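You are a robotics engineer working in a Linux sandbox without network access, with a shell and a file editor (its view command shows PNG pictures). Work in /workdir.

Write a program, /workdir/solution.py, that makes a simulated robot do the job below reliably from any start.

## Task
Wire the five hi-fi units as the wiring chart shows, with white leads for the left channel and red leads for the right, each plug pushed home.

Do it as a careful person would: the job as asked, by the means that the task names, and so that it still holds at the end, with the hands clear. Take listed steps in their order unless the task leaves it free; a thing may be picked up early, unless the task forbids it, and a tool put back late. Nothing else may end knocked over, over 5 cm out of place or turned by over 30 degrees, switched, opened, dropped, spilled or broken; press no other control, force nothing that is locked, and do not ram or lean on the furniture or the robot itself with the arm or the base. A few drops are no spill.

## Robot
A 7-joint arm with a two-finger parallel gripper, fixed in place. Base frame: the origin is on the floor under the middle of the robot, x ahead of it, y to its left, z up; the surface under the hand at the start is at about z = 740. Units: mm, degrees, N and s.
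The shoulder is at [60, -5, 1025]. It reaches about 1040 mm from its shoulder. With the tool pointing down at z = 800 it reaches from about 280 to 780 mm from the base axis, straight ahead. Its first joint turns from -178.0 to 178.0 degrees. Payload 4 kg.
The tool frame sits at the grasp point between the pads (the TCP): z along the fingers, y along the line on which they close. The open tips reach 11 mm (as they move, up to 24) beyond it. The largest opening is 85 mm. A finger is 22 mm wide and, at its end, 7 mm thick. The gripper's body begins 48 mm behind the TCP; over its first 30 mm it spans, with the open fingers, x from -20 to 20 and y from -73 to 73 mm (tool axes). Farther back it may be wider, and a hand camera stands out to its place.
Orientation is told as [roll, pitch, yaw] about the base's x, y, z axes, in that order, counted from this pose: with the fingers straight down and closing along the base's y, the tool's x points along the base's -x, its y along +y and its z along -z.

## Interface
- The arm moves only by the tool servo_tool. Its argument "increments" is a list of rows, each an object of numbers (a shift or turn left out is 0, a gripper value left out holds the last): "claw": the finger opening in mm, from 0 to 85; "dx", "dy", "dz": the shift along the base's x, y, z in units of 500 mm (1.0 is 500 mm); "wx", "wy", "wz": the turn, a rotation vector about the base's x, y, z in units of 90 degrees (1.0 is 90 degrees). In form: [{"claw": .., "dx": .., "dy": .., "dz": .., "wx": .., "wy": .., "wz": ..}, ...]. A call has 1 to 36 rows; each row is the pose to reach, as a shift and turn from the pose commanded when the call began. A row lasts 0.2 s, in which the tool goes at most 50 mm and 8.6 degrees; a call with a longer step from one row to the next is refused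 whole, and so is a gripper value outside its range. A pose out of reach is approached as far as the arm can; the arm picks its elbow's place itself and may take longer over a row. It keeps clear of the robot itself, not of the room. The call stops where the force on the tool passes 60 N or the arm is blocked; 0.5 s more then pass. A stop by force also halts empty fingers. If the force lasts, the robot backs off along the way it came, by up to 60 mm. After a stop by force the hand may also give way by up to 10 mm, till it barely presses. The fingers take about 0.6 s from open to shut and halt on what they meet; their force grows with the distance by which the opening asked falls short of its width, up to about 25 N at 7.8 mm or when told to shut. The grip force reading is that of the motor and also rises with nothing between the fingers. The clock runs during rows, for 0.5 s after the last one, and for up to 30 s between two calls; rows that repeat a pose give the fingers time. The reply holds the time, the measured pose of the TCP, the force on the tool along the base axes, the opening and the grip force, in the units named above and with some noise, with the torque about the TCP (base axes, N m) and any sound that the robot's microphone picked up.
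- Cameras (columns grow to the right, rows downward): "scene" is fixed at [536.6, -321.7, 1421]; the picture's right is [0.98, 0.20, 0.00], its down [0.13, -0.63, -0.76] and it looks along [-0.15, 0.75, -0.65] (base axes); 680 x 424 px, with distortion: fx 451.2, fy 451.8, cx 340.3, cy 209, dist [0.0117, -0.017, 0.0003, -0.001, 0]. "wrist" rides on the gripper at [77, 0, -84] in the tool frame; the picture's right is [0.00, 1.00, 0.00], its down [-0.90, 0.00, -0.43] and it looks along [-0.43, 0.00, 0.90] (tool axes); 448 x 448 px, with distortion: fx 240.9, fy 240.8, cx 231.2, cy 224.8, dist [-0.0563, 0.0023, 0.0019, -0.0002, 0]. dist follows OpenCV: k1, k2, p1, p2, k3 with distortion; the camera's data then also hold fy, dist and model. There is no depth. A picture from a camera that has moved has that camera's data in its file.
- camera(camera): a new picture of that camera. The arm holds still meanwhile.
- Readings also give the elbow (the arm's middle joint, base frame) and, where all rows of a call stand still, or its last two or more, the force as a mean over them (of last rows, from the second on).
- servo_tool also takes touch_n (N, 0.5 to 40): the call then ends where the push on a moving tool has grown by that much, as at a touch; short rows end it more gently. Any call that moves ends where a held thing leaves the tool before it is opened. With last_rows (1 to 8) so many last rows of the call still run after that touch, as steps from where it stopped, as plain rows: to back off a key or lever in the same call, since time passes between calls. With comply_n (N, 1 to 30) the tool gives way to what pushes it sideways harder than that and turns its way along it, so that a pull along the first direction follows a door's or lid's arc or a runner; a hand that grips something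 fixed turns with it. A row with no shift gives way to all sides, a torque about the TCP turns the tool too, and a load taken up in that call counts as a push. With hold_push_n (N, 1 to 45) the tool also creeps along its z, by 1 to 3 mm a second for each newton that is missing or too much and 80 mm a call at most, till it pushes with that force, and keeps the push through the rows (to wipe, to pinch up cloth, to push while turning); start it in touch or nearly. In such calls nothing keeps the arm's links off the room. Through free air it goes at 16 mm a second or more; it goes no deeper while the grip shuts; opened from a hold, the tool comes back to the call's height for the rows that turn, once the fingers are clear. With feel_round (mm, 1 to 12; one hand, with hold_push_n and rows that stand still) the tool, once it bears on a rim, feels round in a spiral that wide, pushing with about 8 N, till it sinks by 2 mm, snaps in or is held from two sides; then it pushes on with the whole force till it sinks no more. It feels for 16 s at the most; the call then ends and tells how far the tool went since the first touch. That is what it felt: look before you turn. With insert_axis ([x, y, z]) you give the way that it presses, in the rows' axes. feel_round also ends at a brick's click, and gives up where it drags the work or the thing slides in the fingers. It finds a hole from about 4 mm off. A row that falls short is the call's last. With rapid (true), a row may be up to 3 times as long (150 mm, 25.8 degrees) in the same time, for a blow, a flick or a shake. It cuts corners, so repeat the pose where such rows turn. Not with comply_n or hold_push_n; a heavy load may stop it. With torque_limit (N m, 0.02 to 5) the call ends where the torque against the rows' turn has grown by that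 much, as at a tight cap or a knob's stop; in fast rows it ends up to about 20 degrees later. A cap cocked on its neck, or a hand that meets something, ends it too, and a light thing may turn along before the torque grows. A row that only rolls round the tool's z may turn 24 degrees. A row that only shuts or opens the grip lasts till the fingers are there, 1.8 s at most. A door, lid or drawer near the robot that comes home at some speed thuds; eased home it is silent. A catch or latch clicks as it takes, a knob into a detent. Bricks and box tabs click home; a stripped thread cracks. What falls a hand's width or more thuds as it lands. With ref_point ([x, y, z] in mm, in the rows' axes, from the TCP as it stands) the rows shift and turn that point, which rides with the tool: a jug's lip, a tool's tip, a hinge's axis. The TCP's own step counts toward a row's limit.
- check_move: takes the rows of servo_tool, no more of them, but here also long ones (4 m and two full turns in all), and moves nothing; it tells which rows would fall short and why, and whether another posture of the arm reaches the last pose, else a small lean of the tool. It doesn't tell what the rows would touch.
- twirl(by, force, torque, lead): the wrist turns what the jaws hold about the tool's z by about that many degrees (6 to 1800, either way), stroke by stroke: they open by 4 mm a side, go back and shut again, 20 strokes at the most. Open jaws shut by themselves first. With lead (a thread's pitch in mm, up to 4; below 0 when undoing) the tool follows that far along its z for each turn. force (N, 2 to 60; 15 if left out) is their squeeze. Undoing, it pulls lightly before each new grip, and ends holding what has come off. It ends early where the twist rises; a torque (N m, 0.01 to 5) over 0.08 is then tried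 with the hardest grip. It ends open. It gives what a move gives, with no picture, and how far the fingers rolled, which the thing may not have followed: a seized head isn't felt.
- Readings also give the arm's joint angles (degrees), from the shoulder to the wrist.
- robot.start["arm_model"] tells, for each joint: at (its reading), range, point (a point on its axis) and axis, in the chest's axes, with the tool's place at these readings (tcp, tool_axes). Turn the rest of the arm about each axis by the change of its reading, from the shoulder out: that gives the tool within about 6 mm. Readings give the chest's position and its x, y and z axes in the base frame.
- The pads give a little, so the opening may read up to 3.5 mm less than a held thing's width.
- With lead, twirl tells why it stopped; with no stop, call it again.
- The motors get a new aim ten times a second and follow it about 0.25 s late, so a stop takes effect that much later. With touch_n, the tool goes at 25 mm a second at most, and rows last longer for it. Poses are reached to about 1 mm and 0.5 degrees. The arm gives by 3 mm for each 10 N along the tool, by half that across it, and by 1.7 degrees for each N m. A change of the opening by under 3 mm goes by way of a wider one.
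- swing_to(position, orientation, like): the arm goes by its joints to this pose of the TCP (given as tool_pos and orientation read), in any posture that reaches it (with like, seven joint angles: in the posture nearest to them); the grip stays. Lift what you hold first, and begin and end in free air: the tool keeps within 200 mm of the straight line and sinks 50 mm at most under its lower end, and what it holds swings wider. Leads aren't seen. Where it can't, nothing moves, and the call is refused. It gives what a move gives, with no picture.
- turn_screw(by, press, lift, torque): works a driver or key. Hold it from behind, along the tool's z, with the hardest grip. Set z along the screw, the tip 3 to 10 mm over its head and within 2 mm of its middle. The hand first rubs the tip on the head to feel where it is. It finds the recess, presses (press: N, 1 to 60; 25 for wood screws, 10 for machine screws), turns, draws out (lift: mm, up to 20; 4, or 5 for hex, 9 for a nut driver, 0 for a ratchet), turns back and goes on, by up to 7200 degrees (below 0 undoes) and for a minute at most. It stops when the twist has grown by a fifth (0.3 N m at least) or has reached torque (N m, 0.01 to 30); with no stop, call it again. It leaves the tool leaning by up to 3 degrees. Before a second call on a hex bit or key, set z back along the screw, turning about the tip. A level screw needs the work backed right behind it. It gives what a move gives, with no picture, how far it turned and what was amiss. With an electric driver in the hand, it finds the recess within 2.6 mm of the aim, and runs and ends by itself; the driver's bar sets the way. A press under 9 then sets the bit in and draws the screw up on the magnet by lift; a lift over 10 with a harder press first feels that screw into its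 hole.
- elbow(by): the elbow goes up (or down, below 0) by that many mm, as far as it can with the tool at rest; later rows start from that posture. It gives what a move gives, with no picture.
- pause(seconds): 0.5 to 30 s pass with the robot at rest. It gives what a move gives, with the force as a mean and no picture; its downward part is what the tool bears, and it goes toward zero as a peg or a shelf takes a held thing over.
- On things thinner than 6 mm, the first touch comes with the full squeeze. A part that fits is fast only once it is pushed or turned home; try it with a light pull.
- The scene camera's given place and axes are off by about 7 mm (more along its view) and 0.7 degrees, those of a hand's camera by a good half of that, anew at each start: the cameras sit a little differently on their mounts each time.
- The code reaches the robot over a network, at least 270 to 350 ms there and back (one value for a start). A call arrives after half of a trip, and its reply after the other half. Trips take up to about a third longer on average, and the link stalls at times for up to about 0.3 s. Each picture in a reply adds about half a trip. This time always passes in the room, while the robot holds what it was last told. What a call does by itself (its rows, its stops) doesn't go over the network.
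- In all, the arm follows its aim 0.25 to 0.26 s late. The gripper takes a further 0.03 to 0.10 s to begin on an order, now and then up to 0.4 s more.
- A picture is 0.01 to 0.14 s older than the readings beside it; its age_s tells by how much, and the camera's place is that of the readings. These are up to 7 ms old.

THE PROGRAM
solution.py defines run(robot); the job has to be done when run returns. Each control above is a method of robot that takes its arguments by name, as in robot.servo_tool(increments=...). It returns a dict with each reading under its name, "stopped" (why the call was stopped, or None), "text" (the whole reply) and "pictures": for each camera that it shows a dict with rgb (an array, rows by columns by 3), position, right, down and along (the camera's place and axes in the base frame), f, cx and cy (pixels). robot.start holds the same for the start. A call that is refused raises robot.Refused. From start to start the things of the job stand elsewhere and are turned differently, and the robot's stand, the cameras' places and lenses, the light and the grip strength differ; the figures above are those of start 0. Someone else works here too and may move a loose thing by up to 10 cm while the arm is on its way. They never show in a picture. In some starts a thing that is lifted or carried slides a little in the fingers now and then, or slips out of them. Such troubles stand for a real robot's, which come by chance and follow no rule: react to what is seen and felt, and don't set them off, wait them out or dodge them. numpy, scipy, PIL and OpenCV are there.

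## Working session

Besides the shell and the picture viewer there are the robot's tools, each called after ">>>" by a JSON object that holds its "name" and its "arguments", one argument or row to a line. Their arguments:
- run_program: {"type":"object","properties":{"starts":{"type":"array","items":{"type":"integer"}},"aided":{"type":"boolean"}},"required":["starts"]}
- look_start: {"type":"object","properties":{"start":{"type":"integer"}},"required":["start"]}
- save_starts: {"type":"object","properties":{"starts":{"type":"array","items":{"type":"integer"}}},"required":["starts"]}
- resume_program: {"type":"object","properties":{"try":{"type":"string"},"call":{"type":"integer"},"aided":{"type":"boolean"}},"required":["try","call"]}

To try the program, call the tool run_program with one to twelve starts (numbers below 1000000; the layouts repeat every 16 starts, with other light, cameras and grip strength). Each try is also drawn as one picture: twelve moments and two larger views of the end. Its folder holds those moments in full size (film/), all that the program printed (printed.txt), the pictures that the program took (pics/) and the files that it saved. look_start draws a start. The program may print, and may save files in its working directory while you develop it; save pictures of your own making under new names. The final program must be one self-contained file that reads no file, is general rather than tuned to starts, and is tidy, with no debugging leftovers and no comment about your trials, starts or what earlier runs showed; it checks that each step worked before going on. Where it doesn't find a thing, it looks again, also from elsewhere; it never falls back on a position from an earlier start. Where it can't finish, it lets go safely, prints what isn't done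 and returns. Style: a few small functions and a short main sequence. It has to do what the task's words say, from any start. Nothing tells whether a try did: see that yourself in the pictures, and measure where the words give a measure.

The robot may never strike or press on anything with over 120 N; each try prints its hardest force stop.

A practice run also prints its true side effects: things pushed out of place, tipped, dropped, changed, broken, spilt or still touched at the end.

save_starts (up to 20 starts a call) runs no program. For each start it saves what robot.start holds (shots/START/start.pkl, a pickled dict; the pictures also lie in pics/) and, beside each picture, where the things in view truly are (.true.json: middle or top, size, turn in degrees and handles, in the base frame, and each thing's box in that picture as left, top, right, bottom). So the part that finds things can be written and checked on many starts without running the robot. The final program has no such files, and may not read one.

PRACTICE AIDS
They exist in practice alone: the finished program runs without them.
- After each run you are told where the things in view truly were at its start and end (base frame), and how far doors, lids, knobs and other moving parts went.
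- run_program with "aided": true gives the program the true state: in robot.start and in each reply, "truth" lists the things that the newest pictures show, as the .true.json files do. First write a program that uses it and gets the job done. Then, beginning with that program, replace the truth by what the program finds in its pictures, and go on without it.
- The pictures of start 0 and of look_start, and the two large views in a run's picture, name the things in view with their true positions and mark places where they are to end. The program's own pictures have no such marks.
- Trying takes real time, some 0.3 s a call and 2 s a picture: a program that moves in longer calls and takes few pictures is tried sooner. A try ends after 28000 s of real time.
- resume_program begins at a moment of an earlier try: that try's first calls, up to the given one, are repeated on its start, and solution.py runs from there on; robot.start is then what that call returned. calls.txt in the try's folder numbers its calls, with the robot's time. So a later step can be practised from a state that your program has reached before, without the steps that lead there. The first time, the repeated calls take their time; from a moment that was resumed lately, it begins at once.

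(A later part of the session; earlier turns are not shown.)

View /workdir/pics/ar3.png

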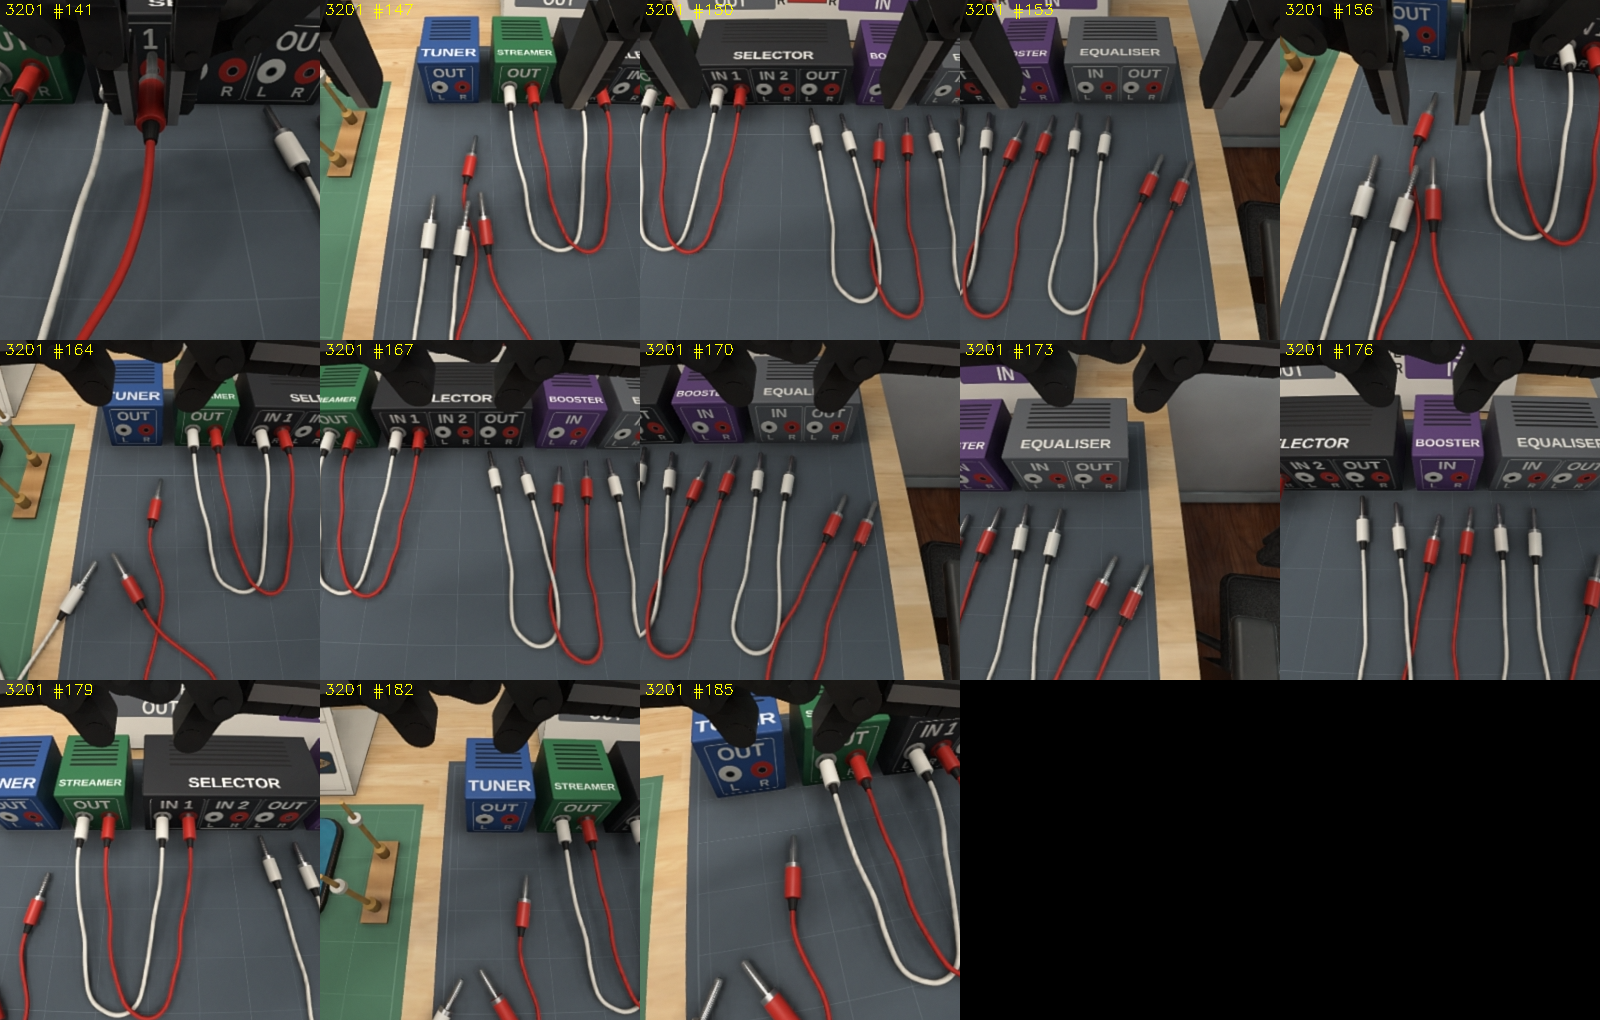

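```bash
cd /workdir && ls && wc -l src/* && cat src/a_base* src/b_arm*
```

```text
build.sh
dev
final.sh
pics
runs
shots
solution.py
src
src_v1
src_v2
src_v3
src_v4
start0
  130 src/a_base.py
   97 src/b_arm.py
  171 src/c_rack.py
  157 src/d_see.py
  255 src/e_hand.py
  225 src/f_main.py
 1035 total
"""Wires five hi-fi units with eight jack leads, as the wiring chart shows.

Work is done in the rack frame: x points into the units' fronts (x = 0), y runs
to the left along them and z is the height over the floor. Units: mm, degrees, N.
"""
import copy
import itertools
from collections import namedtuple

import cv2
import numpy as np
from scipy import ndimage
from scipy.optimize import least_squares, linear_sum_assignment
from scipy.spatial.distance import cdist
from scipy.spatial.transform import Rotation

CHART = [(("streamer", "OUT"), ("selector", "IN 1")),
         (("tuner", "OUT"), ("selector", "IN 2")),
         (("selector", "OUT"), ("equaliser", "IN")),
         (("equaliser", "OUT"), ("booster", "IN"))]
Unit = namedtuple("Unit", "name hue ports")
UNITS = [Unit("tuner", 217, ["OUT"]), Unit("streamer", 142, ["OUT"]),
         Unit("selector", None, ["IN 1", "IN 2", "OUT"]),
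         Unit("booster", 270, ["IN"]), Unit("equaliser", None, ["IN", "OUT"])]
COLOURS = ("white", "red")

TABLE = 740.0
UNIT_HEIGHT, UNIT_DEPTH, UNIT_STEP = 75.0, 90.0, 61.5
SOCKET_HEIGHT, SOCKET_PITCH, RING_RADIUS, RING_OVER_BORE = 34.0, 30.0, 10.65, 0.7

BARREL_RADIUS, TO_TIP, TO_CABLE, CABLE_LENGTH = 7.0, 47.0, 23.0, 360.0
MAT_COLOUR = np.array([0.36, 0.39, 0.44])

AHEAD, LEFT, UP = np.eye(3)
CAMERA_ON_HAND = np.array([-77.0, 0.0, 85.0])


class Trouble(Exception):
    """A step did not work."""


# ---------------------------------------------------------------- geometry

def turn(yaw=0.0, pitch=0.0):
    """Rotation whose x axis has this heading and rises by pitch."""
    return Rotation.from_euler("yz", [-pitch, yaw], degrees=True).as_matrix()


def wrap(angle):
    return (angle + 180.0) % 360.0 - 180.0


def grid(origin, along_rows, along_columns, rows, columns):
    i, j = np.mgrid[:rows, :columns]
    return origin + i[..., None] * np.array(along_rows) + j[..., None] * np.array(along_columns)


def ramp(value, low, high):
    return np.clip((value - low) / (high - low), 0.0, 1.0)


def peaks(score, least, window):
    found = np.argwhere((score == ndimage.maximum_filter(score, window)) & (score > least))
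    return sorted(map(tuple, found), key=lambda at: -score[at])


def unit(vector):
    return vector / np.linalg.norm(vector, axis=-1, keepdims=True)


def heading(vector):
    return np.degrees(np.arctan2(vector[1], vector[0]))


Pose = namedtuple("Pose", "origin axes")
BASE = Pose(np.zeros(3), np.eye(3))


def shifted(pose, by):
    return Pose(pose.origin + by, pose.axes)


def compose(outer, inner):
    return Pose(outer.origin + outer.axes @ inner.origin, outer.axes @ inner.axes)


def inverse(pose):
    return Pose(-pose.origin @ pose.axes, pose.axes.T)


def spin(start, end):
    return Rotation.from_matrix(end.axes @ start.axes.T).as_rotvec(degrees=True)


def between(start, end, share):
    axes = Rotation.from_rotvec(share * spin(start, end), degrees=True).as_matrix() @ start.axes
    return Pose(start.origin + share * (end.origin - start.origin), axes)


class View:
    """A picture and its camera's pose in a frame, corrected for the camera's mount."""

    def __init__(self, picture, frame=BASE, mount=np.zeros(6)):
        axes = np.column_stack([picture["right"], picture["down"], picture["along"]])
        self.picture, self.layers = picture, picture["rgb"].astype(np.float32)
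        self.eye = (picture["position"] + axes @ mount[:3] - frame.origin) @ frame.axes
        self.axes = frame.axes.T @ axes @ Rotation.from_rotvec(mount[3:], degrees=True).as_matrix()

    def project(self, points):
        p = self.picture
        x, y, z = np.moveaxis((points - self.eye) @ self.axes, -1, 0)
        x, y = x / np.maximum(z, 1.0), y / np.maximum(z, 1.0)
        k1, k2, p1, p2, k3 = p.get("dist", np.zeros(5))
        r = np.minimum(x * x + y * y, 2.5)
        gain = 1 + r * (k1 + r * (k2 + r * k3))
        column = x * gain + 2 * p1 * x * y + p2 * (r + 2 * x * x)
        row = y * gain + 2 * p2 * x * y + p1 * (r + 2 * y * y)
        return np.stack([column * p["f"] + p["cx"], row * p.get("fy", p["f"]) + p["cy"]], -1)

    def shows(self, points):
        pixels = self.project(points)
        return ((pixels > 2) & (pixels < np.array(self.layers.shape[1::-1]) - 3)).all(-1)

    def sample(self, points):
        """The picture's layers at an array of points; zero outside the picture."""
        pixels = np.clip(self.project(points), -9, 4000).astype(np.float32)
        values = cv2.remap(self.layers, pixels.reshape(-1, *pixels.shape[-2:]), None, cv2.INTER_CUBIC)
        return np.maximum(values, 0).reshape(*pixels.shape[:-1], -1)


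# ---------------------------------------------------------------- the arm

class Arm:
    """Moves the hand to poses in a frame. The hand's x points away from its camera, its z up the tool."""

    def __init__(self, robot):
        self.robot, self.reading = robot, robot.start
        self.frame, self.mount = BASE, np.zeros(6)
        self.commanded = self.pose

    @property
    def pose(self):
        axes = Rotation.from_euler("xyz", self.reading["orientation"], degrees=True).as_matrix()
        return compose(inverse(self.frame), Pose(np.array(self.reading["tool_pos"]), axes))

    @property
    def aim(self):
        return compose(inverse(self.frame), self.commanded)

    @property
    def gap(self):
        return self.reading["finger_gap"]

    @property
    def force(self):
        return np.array(self.reading["contact_force"]) @ self.frame.axes

    def note(self, reading, goal):
        """Keeps track of the commanded pose, from which the rows count; tells whether the call ran to its end."""
        self.reading = reading
        arrived = not reading["stopped"] and "out of reach" not in reading["text"]
        trust = 0.3 * (np.linalg.norm(self.force) < 3) if arrived else 1.0
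        self.commanded = compose(self.frame, between(goal, self.pose, trust))
        return arrived

    def look(self):
        return View(self.robot.camera(camera="wrist")["pictures"]["wrist"], self.frame, self.mount)

    def rows(self, poses, **extra):
        start = self.aim
        return [dict(zip(("dx", "dy", "dz"), (self.frame.axes @ (pose.origin - start.origin) / 500).tolist()),
                     **dict(zip(("wx", "wy", "wz"), (self.frame.axes @ spin(start, pose) / 90).tolist())), **extra)
                for pose in poses]

    def move(self, *poses, step=40.0, claw=None, **options):
        """Goes through the poses on straight lines, by that step a row; tells whether it got there."""
        path, extra = [], {} if claw is None else {"claw": float(claw)}
        for start, end, size in zip((self.aim, *poses), poses, np.broadcast_to(step, len(poses))):
            count = int(max(np.linalg.norm(end.origin - start.origin) / size, np.linalg.norm(spin(start, end)) / 8))
            path += [between(start, end, share) for share in np.linspace(0, 1, count + 2)[1:]]
        parts = [path[i:i + 36] for i in range(0, len(path), 36)]
        return all(self.note(self.robot.servo_tool(increments=self.rows(part, **extra), **options), part[-1])
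                   for part in parts)

    def go(self, *poses, **options):
        if not self.move(*poses, **options):
            raise Trouble("the arm was stopped on its way")

    def grip(self, opening):
        self.move(self.aim, self.aim, claw=opening)

    def reaches(self, poses):
        return "every row is in reach" in self.robot.check_move(increments=self.rows(poses))["text"]

    def swing(self, side, flipped):
        """Changes posture high over the table, if there is a way: the elbow to one side, the wrist flipped or not."""
        rest = Pose(np.array([-180.0, np.clip(self.pose.origin[1], -150, 150), TABLE + 250]), turn())
        goal = compose(self.frame, rest)
        bearing = heading(goal.origin - 60 * AHEAD)
        wrist = [150 * side, -60, 27 * side] if flipped else [-45 * side, 55, -140 * side]
        like = np.array([bearing + 35 * side, 38, 50 * side, 100, *wrist])
        like[6] = np.clip(like[6] + wrap(heading(goal.axes[:, 0]) - bearing), -160, 160)
        orientation = Rotation.from_matrix(goal.axes).as_euler("xyz", degrees=True)
        self.move(shifted(self.aim, UP * max(TABLE + 230 - self.pose.origin[2], 0)))
        try:
            self.note(self.robot.swing_to(position=goal.origin.tolist(), orientation=orientation.tolist(),
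                                          like=like.tolist()), rest)
        except self.robot.Refused as why:  #DBG
            print('REFUSED', why)  #DBG
        except self.robot.Refused:
            pass

    def travel(self, *plans, claw=None):
        """Each plan is a pose in free air and the poses to follow. Takes the empty hand as near as it gets to the
        start of the first plan that is in reach, changing posture if need be, and gives that plan's number."""
        for posture in (None, (-1, True), (1, True), (1, False), (-1, False)):
            if posture:
                self.swing(*posture)
            for number, plan in enumerate(plans):
                if self.reaches(plan):
                    self.move(plan[0], claw=claw)
                    if self.reading["stopped"]:
                        raise Trouble("the arm was stopped on its way")
                    return number
        raise Trouble("a pose is out of reach")
```

```bash
cd /workdir && cat src/c_rack* src/d_see*
```

```text
# ---------------------------------------------------------------- the units

def socket_plan():
    """Each socket's name (unit, port, colour) and about where it lies along the rack."""
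    plan, y = {}, 0.0
    for box in UNITS:
        for port, colour in itertools.product(box.ports, COLOURS):
            plan[box.name, port, colour] = y
            y -= SOCKET_PITCH
        y -= UNIT_STEP - SOCKET_PITCH
    middle = min(plan.values()) / 2
    return {name: y - middle for name, y in plan.items()}


def paint(rgb, hue):
    """How much each pixel looks like strong paint of this hue, or like black for no hue."""
    h, s, v = np.moveaxis(cv2.cvtColor(rgb / 255, cv2.COLOR_RGB2HSV), -1, 0)
    if hue is None:
        return ramp(v, 0.36, 0.24) * ramp(s, 0.5, 0.35) * (v > 0.01)
    return ramp(abs(wrap(h - hue)), 28, 16) * ramp(s, 0.33, 0.48) * ramp(v, 0.04, 0.1)


def rack_evidence(view, axes, cell=6.0):
    """For rack origins on a grid with these axes: how well the units' colours fit the view."""
    places = grid([380.0, -900.0, 0.0], [cell, 0, 0], [0, cell, 0], 80, 300) @ axes.T
    top, front, ground = (view.sample(places + UP * (TABLE + h)) for h in (UNIT_HEIGHT, 14.0, 0.0))
    total = 0.0
    for box in UNITS[:-1]:
        ys = [y for name, y in socket_plan().items() if name[0] == box.name]
        width = round((np.ptp(ys) + 40) / cell)
        for rgb, x, depth, weight in ((top, UNIT_DEPTH / 2, UNIT_DEPTH, 0.18), (front, 0, cell, 0.07),
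                                      (ground, -40, 60, -0.15)):
            share = ndimage.uniform_filter(paint(rgb, box.hue), (round(depth / cell), width))
            total = total + weight * ndimage.shift(share, (-x / cell, -np.mean(ys) / cell), order=1)
    at = np.unravel_index(np.argmax(total), total.shape)
    return total[at], Pose(places[at], axes)


def rough_rack(pictures):
    """The rack frame to within a few centimetres, or None if no picture shows the units."""
    found = [rack_evidence(View(picture), turn(yaw)) for picture in pictures for yaw in range(-120, 121, 3)]
    score, frame = max(found, key=lambda pair: pair[0])
    return frame if score > 0.36 else None


def centre_ring(view, centre):
    """Fits the rim of a socket's coloured ring: its middle in space, or None if it is not round."""
    angles = np.radians(np.arange(0, 360, 7.5))
    spokes = np.column_stack([0 * angles, np.cos(angles), np.sin(angles)])
    basis = np.column_stack([np.ones_like(angles), spokes[:, 1:], np.cos(2 * angles), np.sin(2 * angles)])
    radii = np.arange(7.5, 14.5, 0.125)
    for _ in range(3):
        rgb = view.sample(centre + spokes[:, None] * radii[:, None])
        contrast = np.median(rgb[:, 0] - rgb[:, -1], axis=0)
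        level = rgb @ contrast / (np.linalg.norm(contrast) + 1e-6)
        fall = -ndimage.gaussian_filter1d(level, 3, axis=1, order=1)
        fall = np.maximum(fall - 0.5 * fall.max(1, keepdims=True), 0) + 1e-9
        rim = fall @ radii / fall.sum(1)
        shape = np.linalg.lstsq(basis, rim, rcond=None)[0]
        centre = view.eye + (centre + [0, shape[1], shape[2]] - view.eye) * RING_RADIUS / shape[0]
    return centre if np.std(basis @ shape - rim) < 0.3 and np.median(np.ptp(level, axis=1)) > 10 else None


def find_rings(view, planes):
    """(middle, colour) of the socket rings that the view shows near these planes x = const."""
    radius = np.hypot(*np.mgrid[-15:16, -15:16])
    pattern = (ramp(radius, 3.2, 4.2) - 0.75 * ramp(radius, RING_RADIUS - 0.5, RING_RADIUS + 0.5))
    guesses, rings = [], []
    for x in planes:
        face = grid([x, view.eye[1] - 250, TABLE - 15], UP, [0, 1, 0], 100, 500)
        rgb = view.sample(face)
        level = rgb[..., 0] + 1.5 * np.maximum(rgb[..., 0] - rgb[..., 1:].max(-1), 0)
        match = cv2.matchTemplate(level, pattern.astype(np.float32), cv2.TM_CCOEFF_NORMED)
        guesses += [(match[i, j], face[i + 15, j + 15]) for i, j in peaks(match, 0.7, 11)]
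    for _, guess in sorted(guesses, key=lambda pair: -pair[0]):
        if all(np.linalg.norm(view.project(guess) - view.project(ring)) > 8 for ring, _ in rings):
            centre = centre_ring(view, guess)
            if centre is not None:
                r, g, _ = view.sample(centre + np.array([[[0, 7.0, 0], [0, -7.0, 0]]]))[0].mean(0)
                rings.append((centre, "red" if r > 1.7 * g else "white"))
    return rings


def rack_from_rings(rings):
    """The rack frame that lays the plan of the sockets onto these rings."""
    points = np.array([point for point, _ in rings])
    line = least_squares(lambda k: np.polyval(k, points[:, 1]) - points[:, 0], [0, 0], loss="cauchy", f_scale=3).x
    axes = turn(-np.degrees(np.arctan(line[0])))
    along = points @ axes[:, 1]

    def misfit(shift):
        return sum(min(min(abs(y + shift - seen) for name, y in socket_plan().items() if name[2] == colour), 10)
                   for seen, (_, colour) in zip(along, rings))

    shift = min(np.arange(-150, 150.0), key=misfit)
    return Pose(axes @ [line[1] * axes[0, 0], shift, 0], axes)


def adjust(sightings, frame):
    """From rings seen in many pictures: the rack frame, the camera's mount and the sockets."""
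    plan = socket_plan()

    def unpack(v):
        rack = compose(frame, Pose(np.array([v[6], 0, 0]), turn(v[7])))
        return rack, v[:6], {name: np.array([0, y, v[8]]) for name, y in zip(plan, v[9:])}

    def misses(v):
        rack, mount, sockets = unpack(v)
        errors = [View(picture, rack, mount).project(np.array([sockets[name] for name in seen])) - list(seen.values())
                  for picture, seen in sightings if seen]
        return np.concatenate([np.ravel(np.vstack(errors)), v[:3] / 40, v[3:6] / 4])

    fit = least_squares(misses, [0.0] * 8 + [TABLE + SOCKET_HEIGHT, *plan.values()], loss="soft_l1", f_scale=0.3)
    if np.median(abs(fit.fun)) > 0.4:
        raise Trouble("the views of the sockets do not agree")
    return unpack(fit.x)


def name_rings(view, planes):
    """Where in the picture the view shows each socket."""
    return {name: view.project(point) for point, colour in find_rings(view, planes)
            for name, y in socket_plan().items()
            if name[2] == colour and abs(point[1] - y) < 13 and abs(point[0]) < 15}


def view_sockets(arm, y, yaw, pitch):
    axes = turn(yaw, pitch)
    eye = [0, y, TABLE + SOCKET_HEIGHT] - 190 * axes @ turn(0, -69)[:, 0]
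    arm.travel([Pose(eye - axes @ CAMERA_ON_HAND, axes)])
    return arm.look().picture


def measure_sockets(arm):
    """Looks along the rack from many sides; sets the arm's frame and camera mount, returns the sockets."""
    pictures = [view_sockets(arm, y, 0, 32) for y in (-210, 0, 210)]
    rings = [ring for picture in pictures for ring in find_rings(View(picture, arm.frame), range(-50, 51, 10))]
    if len(rings) < 8:
        raise Trouble("too few sockets are in sight")
    arm.frame = compose(arm.frame, rack_from_rings(rings))
    rounds = [[(150, -22, 5), (90, 22, 32), (0, 0, 0), (-90, -22, 32), (-150, 22, 5)],
              [(-260, 0, 25), (-110, 0, 25), (110, 0, 25), (260, 0, 25)]]
    for stations in rounds:
        pictures += [view_sockets(arm, *station) for station in stations]
        sightings = [(picture, name_rings(View(picture, arm.frame), (-6, 0, 6))) for picture in pictures]
        if all(any(name in seen for _, seen in sightings) for name in socket_plan()):
            arm.frame, arm.mount, sockets = adjust(sightings, arm.frame)
            return {name: point - RING_OVER_BORE * UP for name, point in sockets.items()}
    raise Trouble("some sockets are not in sight")


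def glances(arm):
    """Pictures in which to seek the units: those of the start, then new ones from round about."""
    yield arm.robot.start["pictures"].values()
    for bearing in (0, 50, -50):
        arm.frame = Pose(turn(bearing) @ [600, 0, 0], turn(bearing))
        arm.travel([Pose(np.array([-220, 0, TABLE + 340]), turn(0, 15))])
        yield arm.look().picture, arm.robot.camera(camera="scene")["pictures"]["scene"]


def find_sockets(arm):
    """Finds the rack and gives each socket's place in its frame."""
    for frame in filter(None, map(rough_rack, glances(arm))):
        arm.frame = frame
        arm.swing(-1, True)
        try:
            return measure_sockets(arm)
        except Trouble as trouble:
            print(f"Looking again: {trouble}.")
    raise Trouble("the units' sockets were not found")


# ---------------------------------------------------------------- seeing plugs and cables

Plug = namedtuple("Plug", "colour centre axis score", defaults=[0.0])
BLACK = 2


def marked(view):
    """The view with three layers: how much each pixel looks like a white lead, a red lead and black rubber."""
    mat = view.sample(grid([-280.0, -330.0, TABLE], [5, 0, 0], [0, 5, 0], 52, 132)).reshape(-1, 3)
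    mat = mat[(mat[:, 2] > 55) & (mat[:, 2] > 0.9 * mat[:, 0])]
    mat = np.median(mat, axis=0) if len(mat) > 20 else 230 * MAT_COLOUR
    r, g, b = np.moveaxis(view.layers / np.minimum(mat / MAT_COLOUR, 255), -1, 0)
    marks, level = copy.copy(view), view.layers / mat
    marks.layers = np.dstack([ramp(level.min(-1), 1.15, 1.7) * ramp(b / (r + 0.01), 0.78, 0.9),
                              ramp((r - np.maximum(g, b)) / (r + 0.1), 0.1, 0.5) * ramp(r, 0.25, 0.4),
                              ramp(level.max(-1), 0.85, 0.5)]).astype(np.float32)
    return marks


def spots(alongs, asides, radius=0.0):
    """Points on a plug's surface: along its axis from the barrel's middle, aside, and toward the eye."""
    return np.array([(u, v, np.sqrt(max(radius ** 2 - v * v, 0))) for u in alongs for v in asides])


PLUG_PARTS = [spots(np.arange(-11.5, 12, 3), (-5.5, -3, 0, 3, 5.5), BARREL_RADIUS),
              spots(np.arange(-11.5, 12, 3), (-9.5, -8.3, 8.3, 9.5)),
              spots((-20.5, -18.5, -16.5, -14.5), (-1.5, 0, 1.5), 4.0),
              spots((-26, -29), (-1, 0, 1), 2.2)]


def likeness(marks, colour, centres, axes):
    """How well plugs with these barrel centres and axes fit the view, up to 1."""
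    aside = unit(np.cross(marks.eye - centres, axes))
    frames = np.stack(np.broadcast_arrays(axes, aside, np.cross(axes, aside)), -2)
    barrel, flanks, boot, cable = (marks.sample(centres[..., None, :] + part @ frames).mean(-2) for part in PLUG_PARTS)
    k = COLOURS.index(colour)
    return ((barrel[..., k] - 0.6 * flanks[..., k]) * (0.6 + 0.4 * boot[..., BLACK] - 0.4 * boot[..., k])
            * (0.5 + 0.5 * ramp(cable[..., k], 0, 0.7)))


def fit_plug(marks, colour, centre):
    """The lying plug near this place that fits the view best."""
    yaws, best = np.arange(0, 360, 12.0), None
    for reach, swing in ((6.0, 6.0), (2.0, 4.0), (0.8, 2.0)):
        shifts = reach * grid([-1, -1, 0], [1 / 3, 0, 0], [0, 1 / 3, 0], 7, 7).reshape(-1, 1, 3)
        axes = np.array([turn(yaw)[:, 0] for yaw in yaws])
        scores = likeness(marks, colour, centre + shifts, axes)
        i, j = np.unravel_index(np.argmax(scores), scores.shape)
        centre, best = centre + shifts[i, 0], Plug(colour, centre + shifts[i, 0], axes[j], scores[i, j])
        yaws = yaws[j] + swing * np.linspace(-1.5, 1.5, 7)
    return best


def find_plugs(marks, taken=()):
    """The plugs that lie loose in the view, but for those that sit in the sockets taken."""
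    places = grid([-330.0, -420.0, TABLE + BARREL_RADIUS], [1, 0, 0], [0, 1, 0], 430, 850)
    open_table = (places[..., 0] < -5) | (abs(places[..., 1]) > 315)
    near = np.linalg.norm(places - marks.eye, axis=-1) < 1.5 * (marks.eye[2] - TABLE)
    layers, plugs = marks.sample(places), []
    for k, colour in enumerate(COLOURS):
        thick = cv2.GaussianBlur(layers[..., k], (0, 0), 4.5) * open_table * near
        for at in peaks(thick, 0.5, 9):
            plug = fit_plug(marks, colour, places[at])
            sight = unit(plug.centre - marks.eye)
            if plug.score > 0.4 and all(np.linalg.norm(np.cross(home - marks.eye, sight)) > 12 for home in taken):
                plugs.append(plug._replace(score=plug.score * np.sqrt(-sight[2])))
    return distinct(plugs)


def find_again(views, plug):
    """The plug, if the views show even a part of it about where it was; else the same with no score."""
    best = max((fit_plug(marks, plug.colour, plug.centre) for marks in views), key=lambda p: p.score)
    return best if best.score > 0.3 and best.axis @ plug.axis > 0.8 else plug._replace(score=0.0)


def seat_depth(views, colour, socket):
    """The x of the barrel that sits in this socket, or None if the views show none."""
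    depths = np.arange(-40, -10, 0.5)
    scores = np.max([likeness(marks, colour, socket + np.outer(depths, AHEAD), AHEAD) for marks in views], axis=0)
    return depths[np.argmax(scores)] if scores.max() > 0.4 else None


def distinct(plugs):
    """The best of the sightings that share a barrel or a boot."""
    kept = []
    for plug in sorted(plugs, key=lambda p: -p.score):
        if all(np.linalg.norm(plug.centre - other.centre - back * (plug.axis - other.axis)) > least
               for other in kept for back, least in ((0, 11), (17, 9))):
            kept.append(plug)
    return kept


def cable_marks(views, colour, points):
    """How much the table looks like such a cable at these points, each in the nearest view that shows it."""
    nearest = np.argmax([marks.shows(points) / np.linalg.norm(points - marks.eye, axis=-1) for marks in views], axis=0)
    return np.choose(nearest, [marks.sample(points)[..., COLOURS.index(colour)] for marks in views])


def trace_cable(views, plug, length=CABLE_LENGTH, step=5.0):
    """Points along the plug's cable: the smooth line from its boot that keeps best to the cable's colour."""
    bends = np.radians(np.arange(-20, 21, 4))
    paths = np.array([[[*(plug.centre - TO_CABLE * plug.axis)[:2], TABLE + 3]]])
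    yaws, scores = np.radians([heading(-plug.axis)]), np.zeros(1)
    for _ in range(int(length / step)):
        yaws = yaws[:, None] + bends
        ends = paths[:, -1:] + step * np.stack([np.cos(yaws), np.sin(yaws), 0 * yaws], -1)
        scores = (scores[:, None] + cable_marks(views, plug.colour, ends) - 2.5 * bends ** 2).ravel()
        yaws, ends, order = yaws.ravel(), ends.reshape(-1, 3), np.argsort(-scores)
        cells = np.round(np.column_stack([ends / 1.5, yaws / 0.1])[order])
        keep = order[np.sort(np.unique(cells, axis=0, return_index=True)[1])[:150]]
        paths = np.concatenate([paths[keep // len(bends)], ends[keep, None]], axis=1)
        yaws, scores = yaws[keep], scores[keep]
    return paths[0]


def pair_plugs(views, plugs):
    """Sorts plugs of one colour into the pairs that share a cable; where it is out of sight, neighbours pair up."""
    centres = np.array([plug.centre for plug in plugs])
    boots = centres - TO_CABLE * np.array([plug.axis for plug in plugs])
    miss = np.array([cdist(trace_cable(views, plug)[-12:], boots).min(0) for plug in plugs])
    cost = 3 * np.minimum(np.minimum(miss, miss.T), 25) + 0.3 * cdist(centres, centres)
    pairs = []
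    for pair in sorted(itertools.combinations(range(len(plugs)), 2), key=lambda pair: cost[pair]):
        if not set(pair) & set(sum(pairs, ())):
            pairs.append(pair)
    return [[plugs[i] for i in pair] for pair in pairs]


PLUG_RIMS = [(spots([-22.2], (-1, 0, 1), 2.8), -1), (spots([-11.7], (-2, -1, 0, 1, 2), 4.6), 1),
             (spots([15.6], (-4.5, -3, 3, 4.5), BARREL_RADIUS), -1)]


def slid_plug(view, colour, guess, tip_x=None):
    """The pose of a held plug that may have slid along, slid up or tipped from the guess, as its rims show it.
    The tip's x is known if it has just met a unit's front."""
    best, doubt = np.zeros(3), (4, 1, 2) if tip_x is None else (4, 3, 5)
    for reach, count in ((16.0, 33), (2.0, 17)):
        offsets = np.stack(np.meshgrid(*[np.linspace(-reach, reach, count)] * 3), -1).reshape(count, -1, 3)
        slips = best + offsets * [1, 0.5, 1.5]
        centres = guess.origin + slips[..., :2] @ guess.axes[:, ::2].T
        cos, sin = np.cos(np.radians(slips[..., 2:])), np.sin(np.radians(slips[..., 2:]))
        along, aside, up = guess.axes.T
        frames = np.stack(np.broadcast_arrays(cos * along + sin * up, aside, cos * up - sin * along), -2)
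        score, steps = -1.5 * np.log1p((slips / doubt) ** 2).sum(-1), []
        for (rim, sign), weight in zip(PLUG_RIMS, (16, 16, 16 if colour == "red" else 3)):
            before, after = (view.sample(centres + np.moveaxis((rim + [u, 0, 0]) @ frames, -2, 0)).mean(0)
                             for u in (-0.7, 0.7))
            steps.append(sign * (after - before) @ [1, -(colour == "red"), 0])
            score += weight * steps[-1] / max(steps[-1].max(), 10)
        if tip_x is not None:
            score -= np.minimum((centres[..., 0] + TO_TIP * frames[..., 0, 0] - tip_x) ** 2, 25)
        at = np.unravel_index(np.argmax(score), score.shape)
        best = slips[at]
    print('   slid', best.round(1), [int(step[at]) for step in steps])  #DBG
    return Pose(centres[at], frames[at].T) if sum(step[at] > 5 for step in steps) > 1 else guess
```

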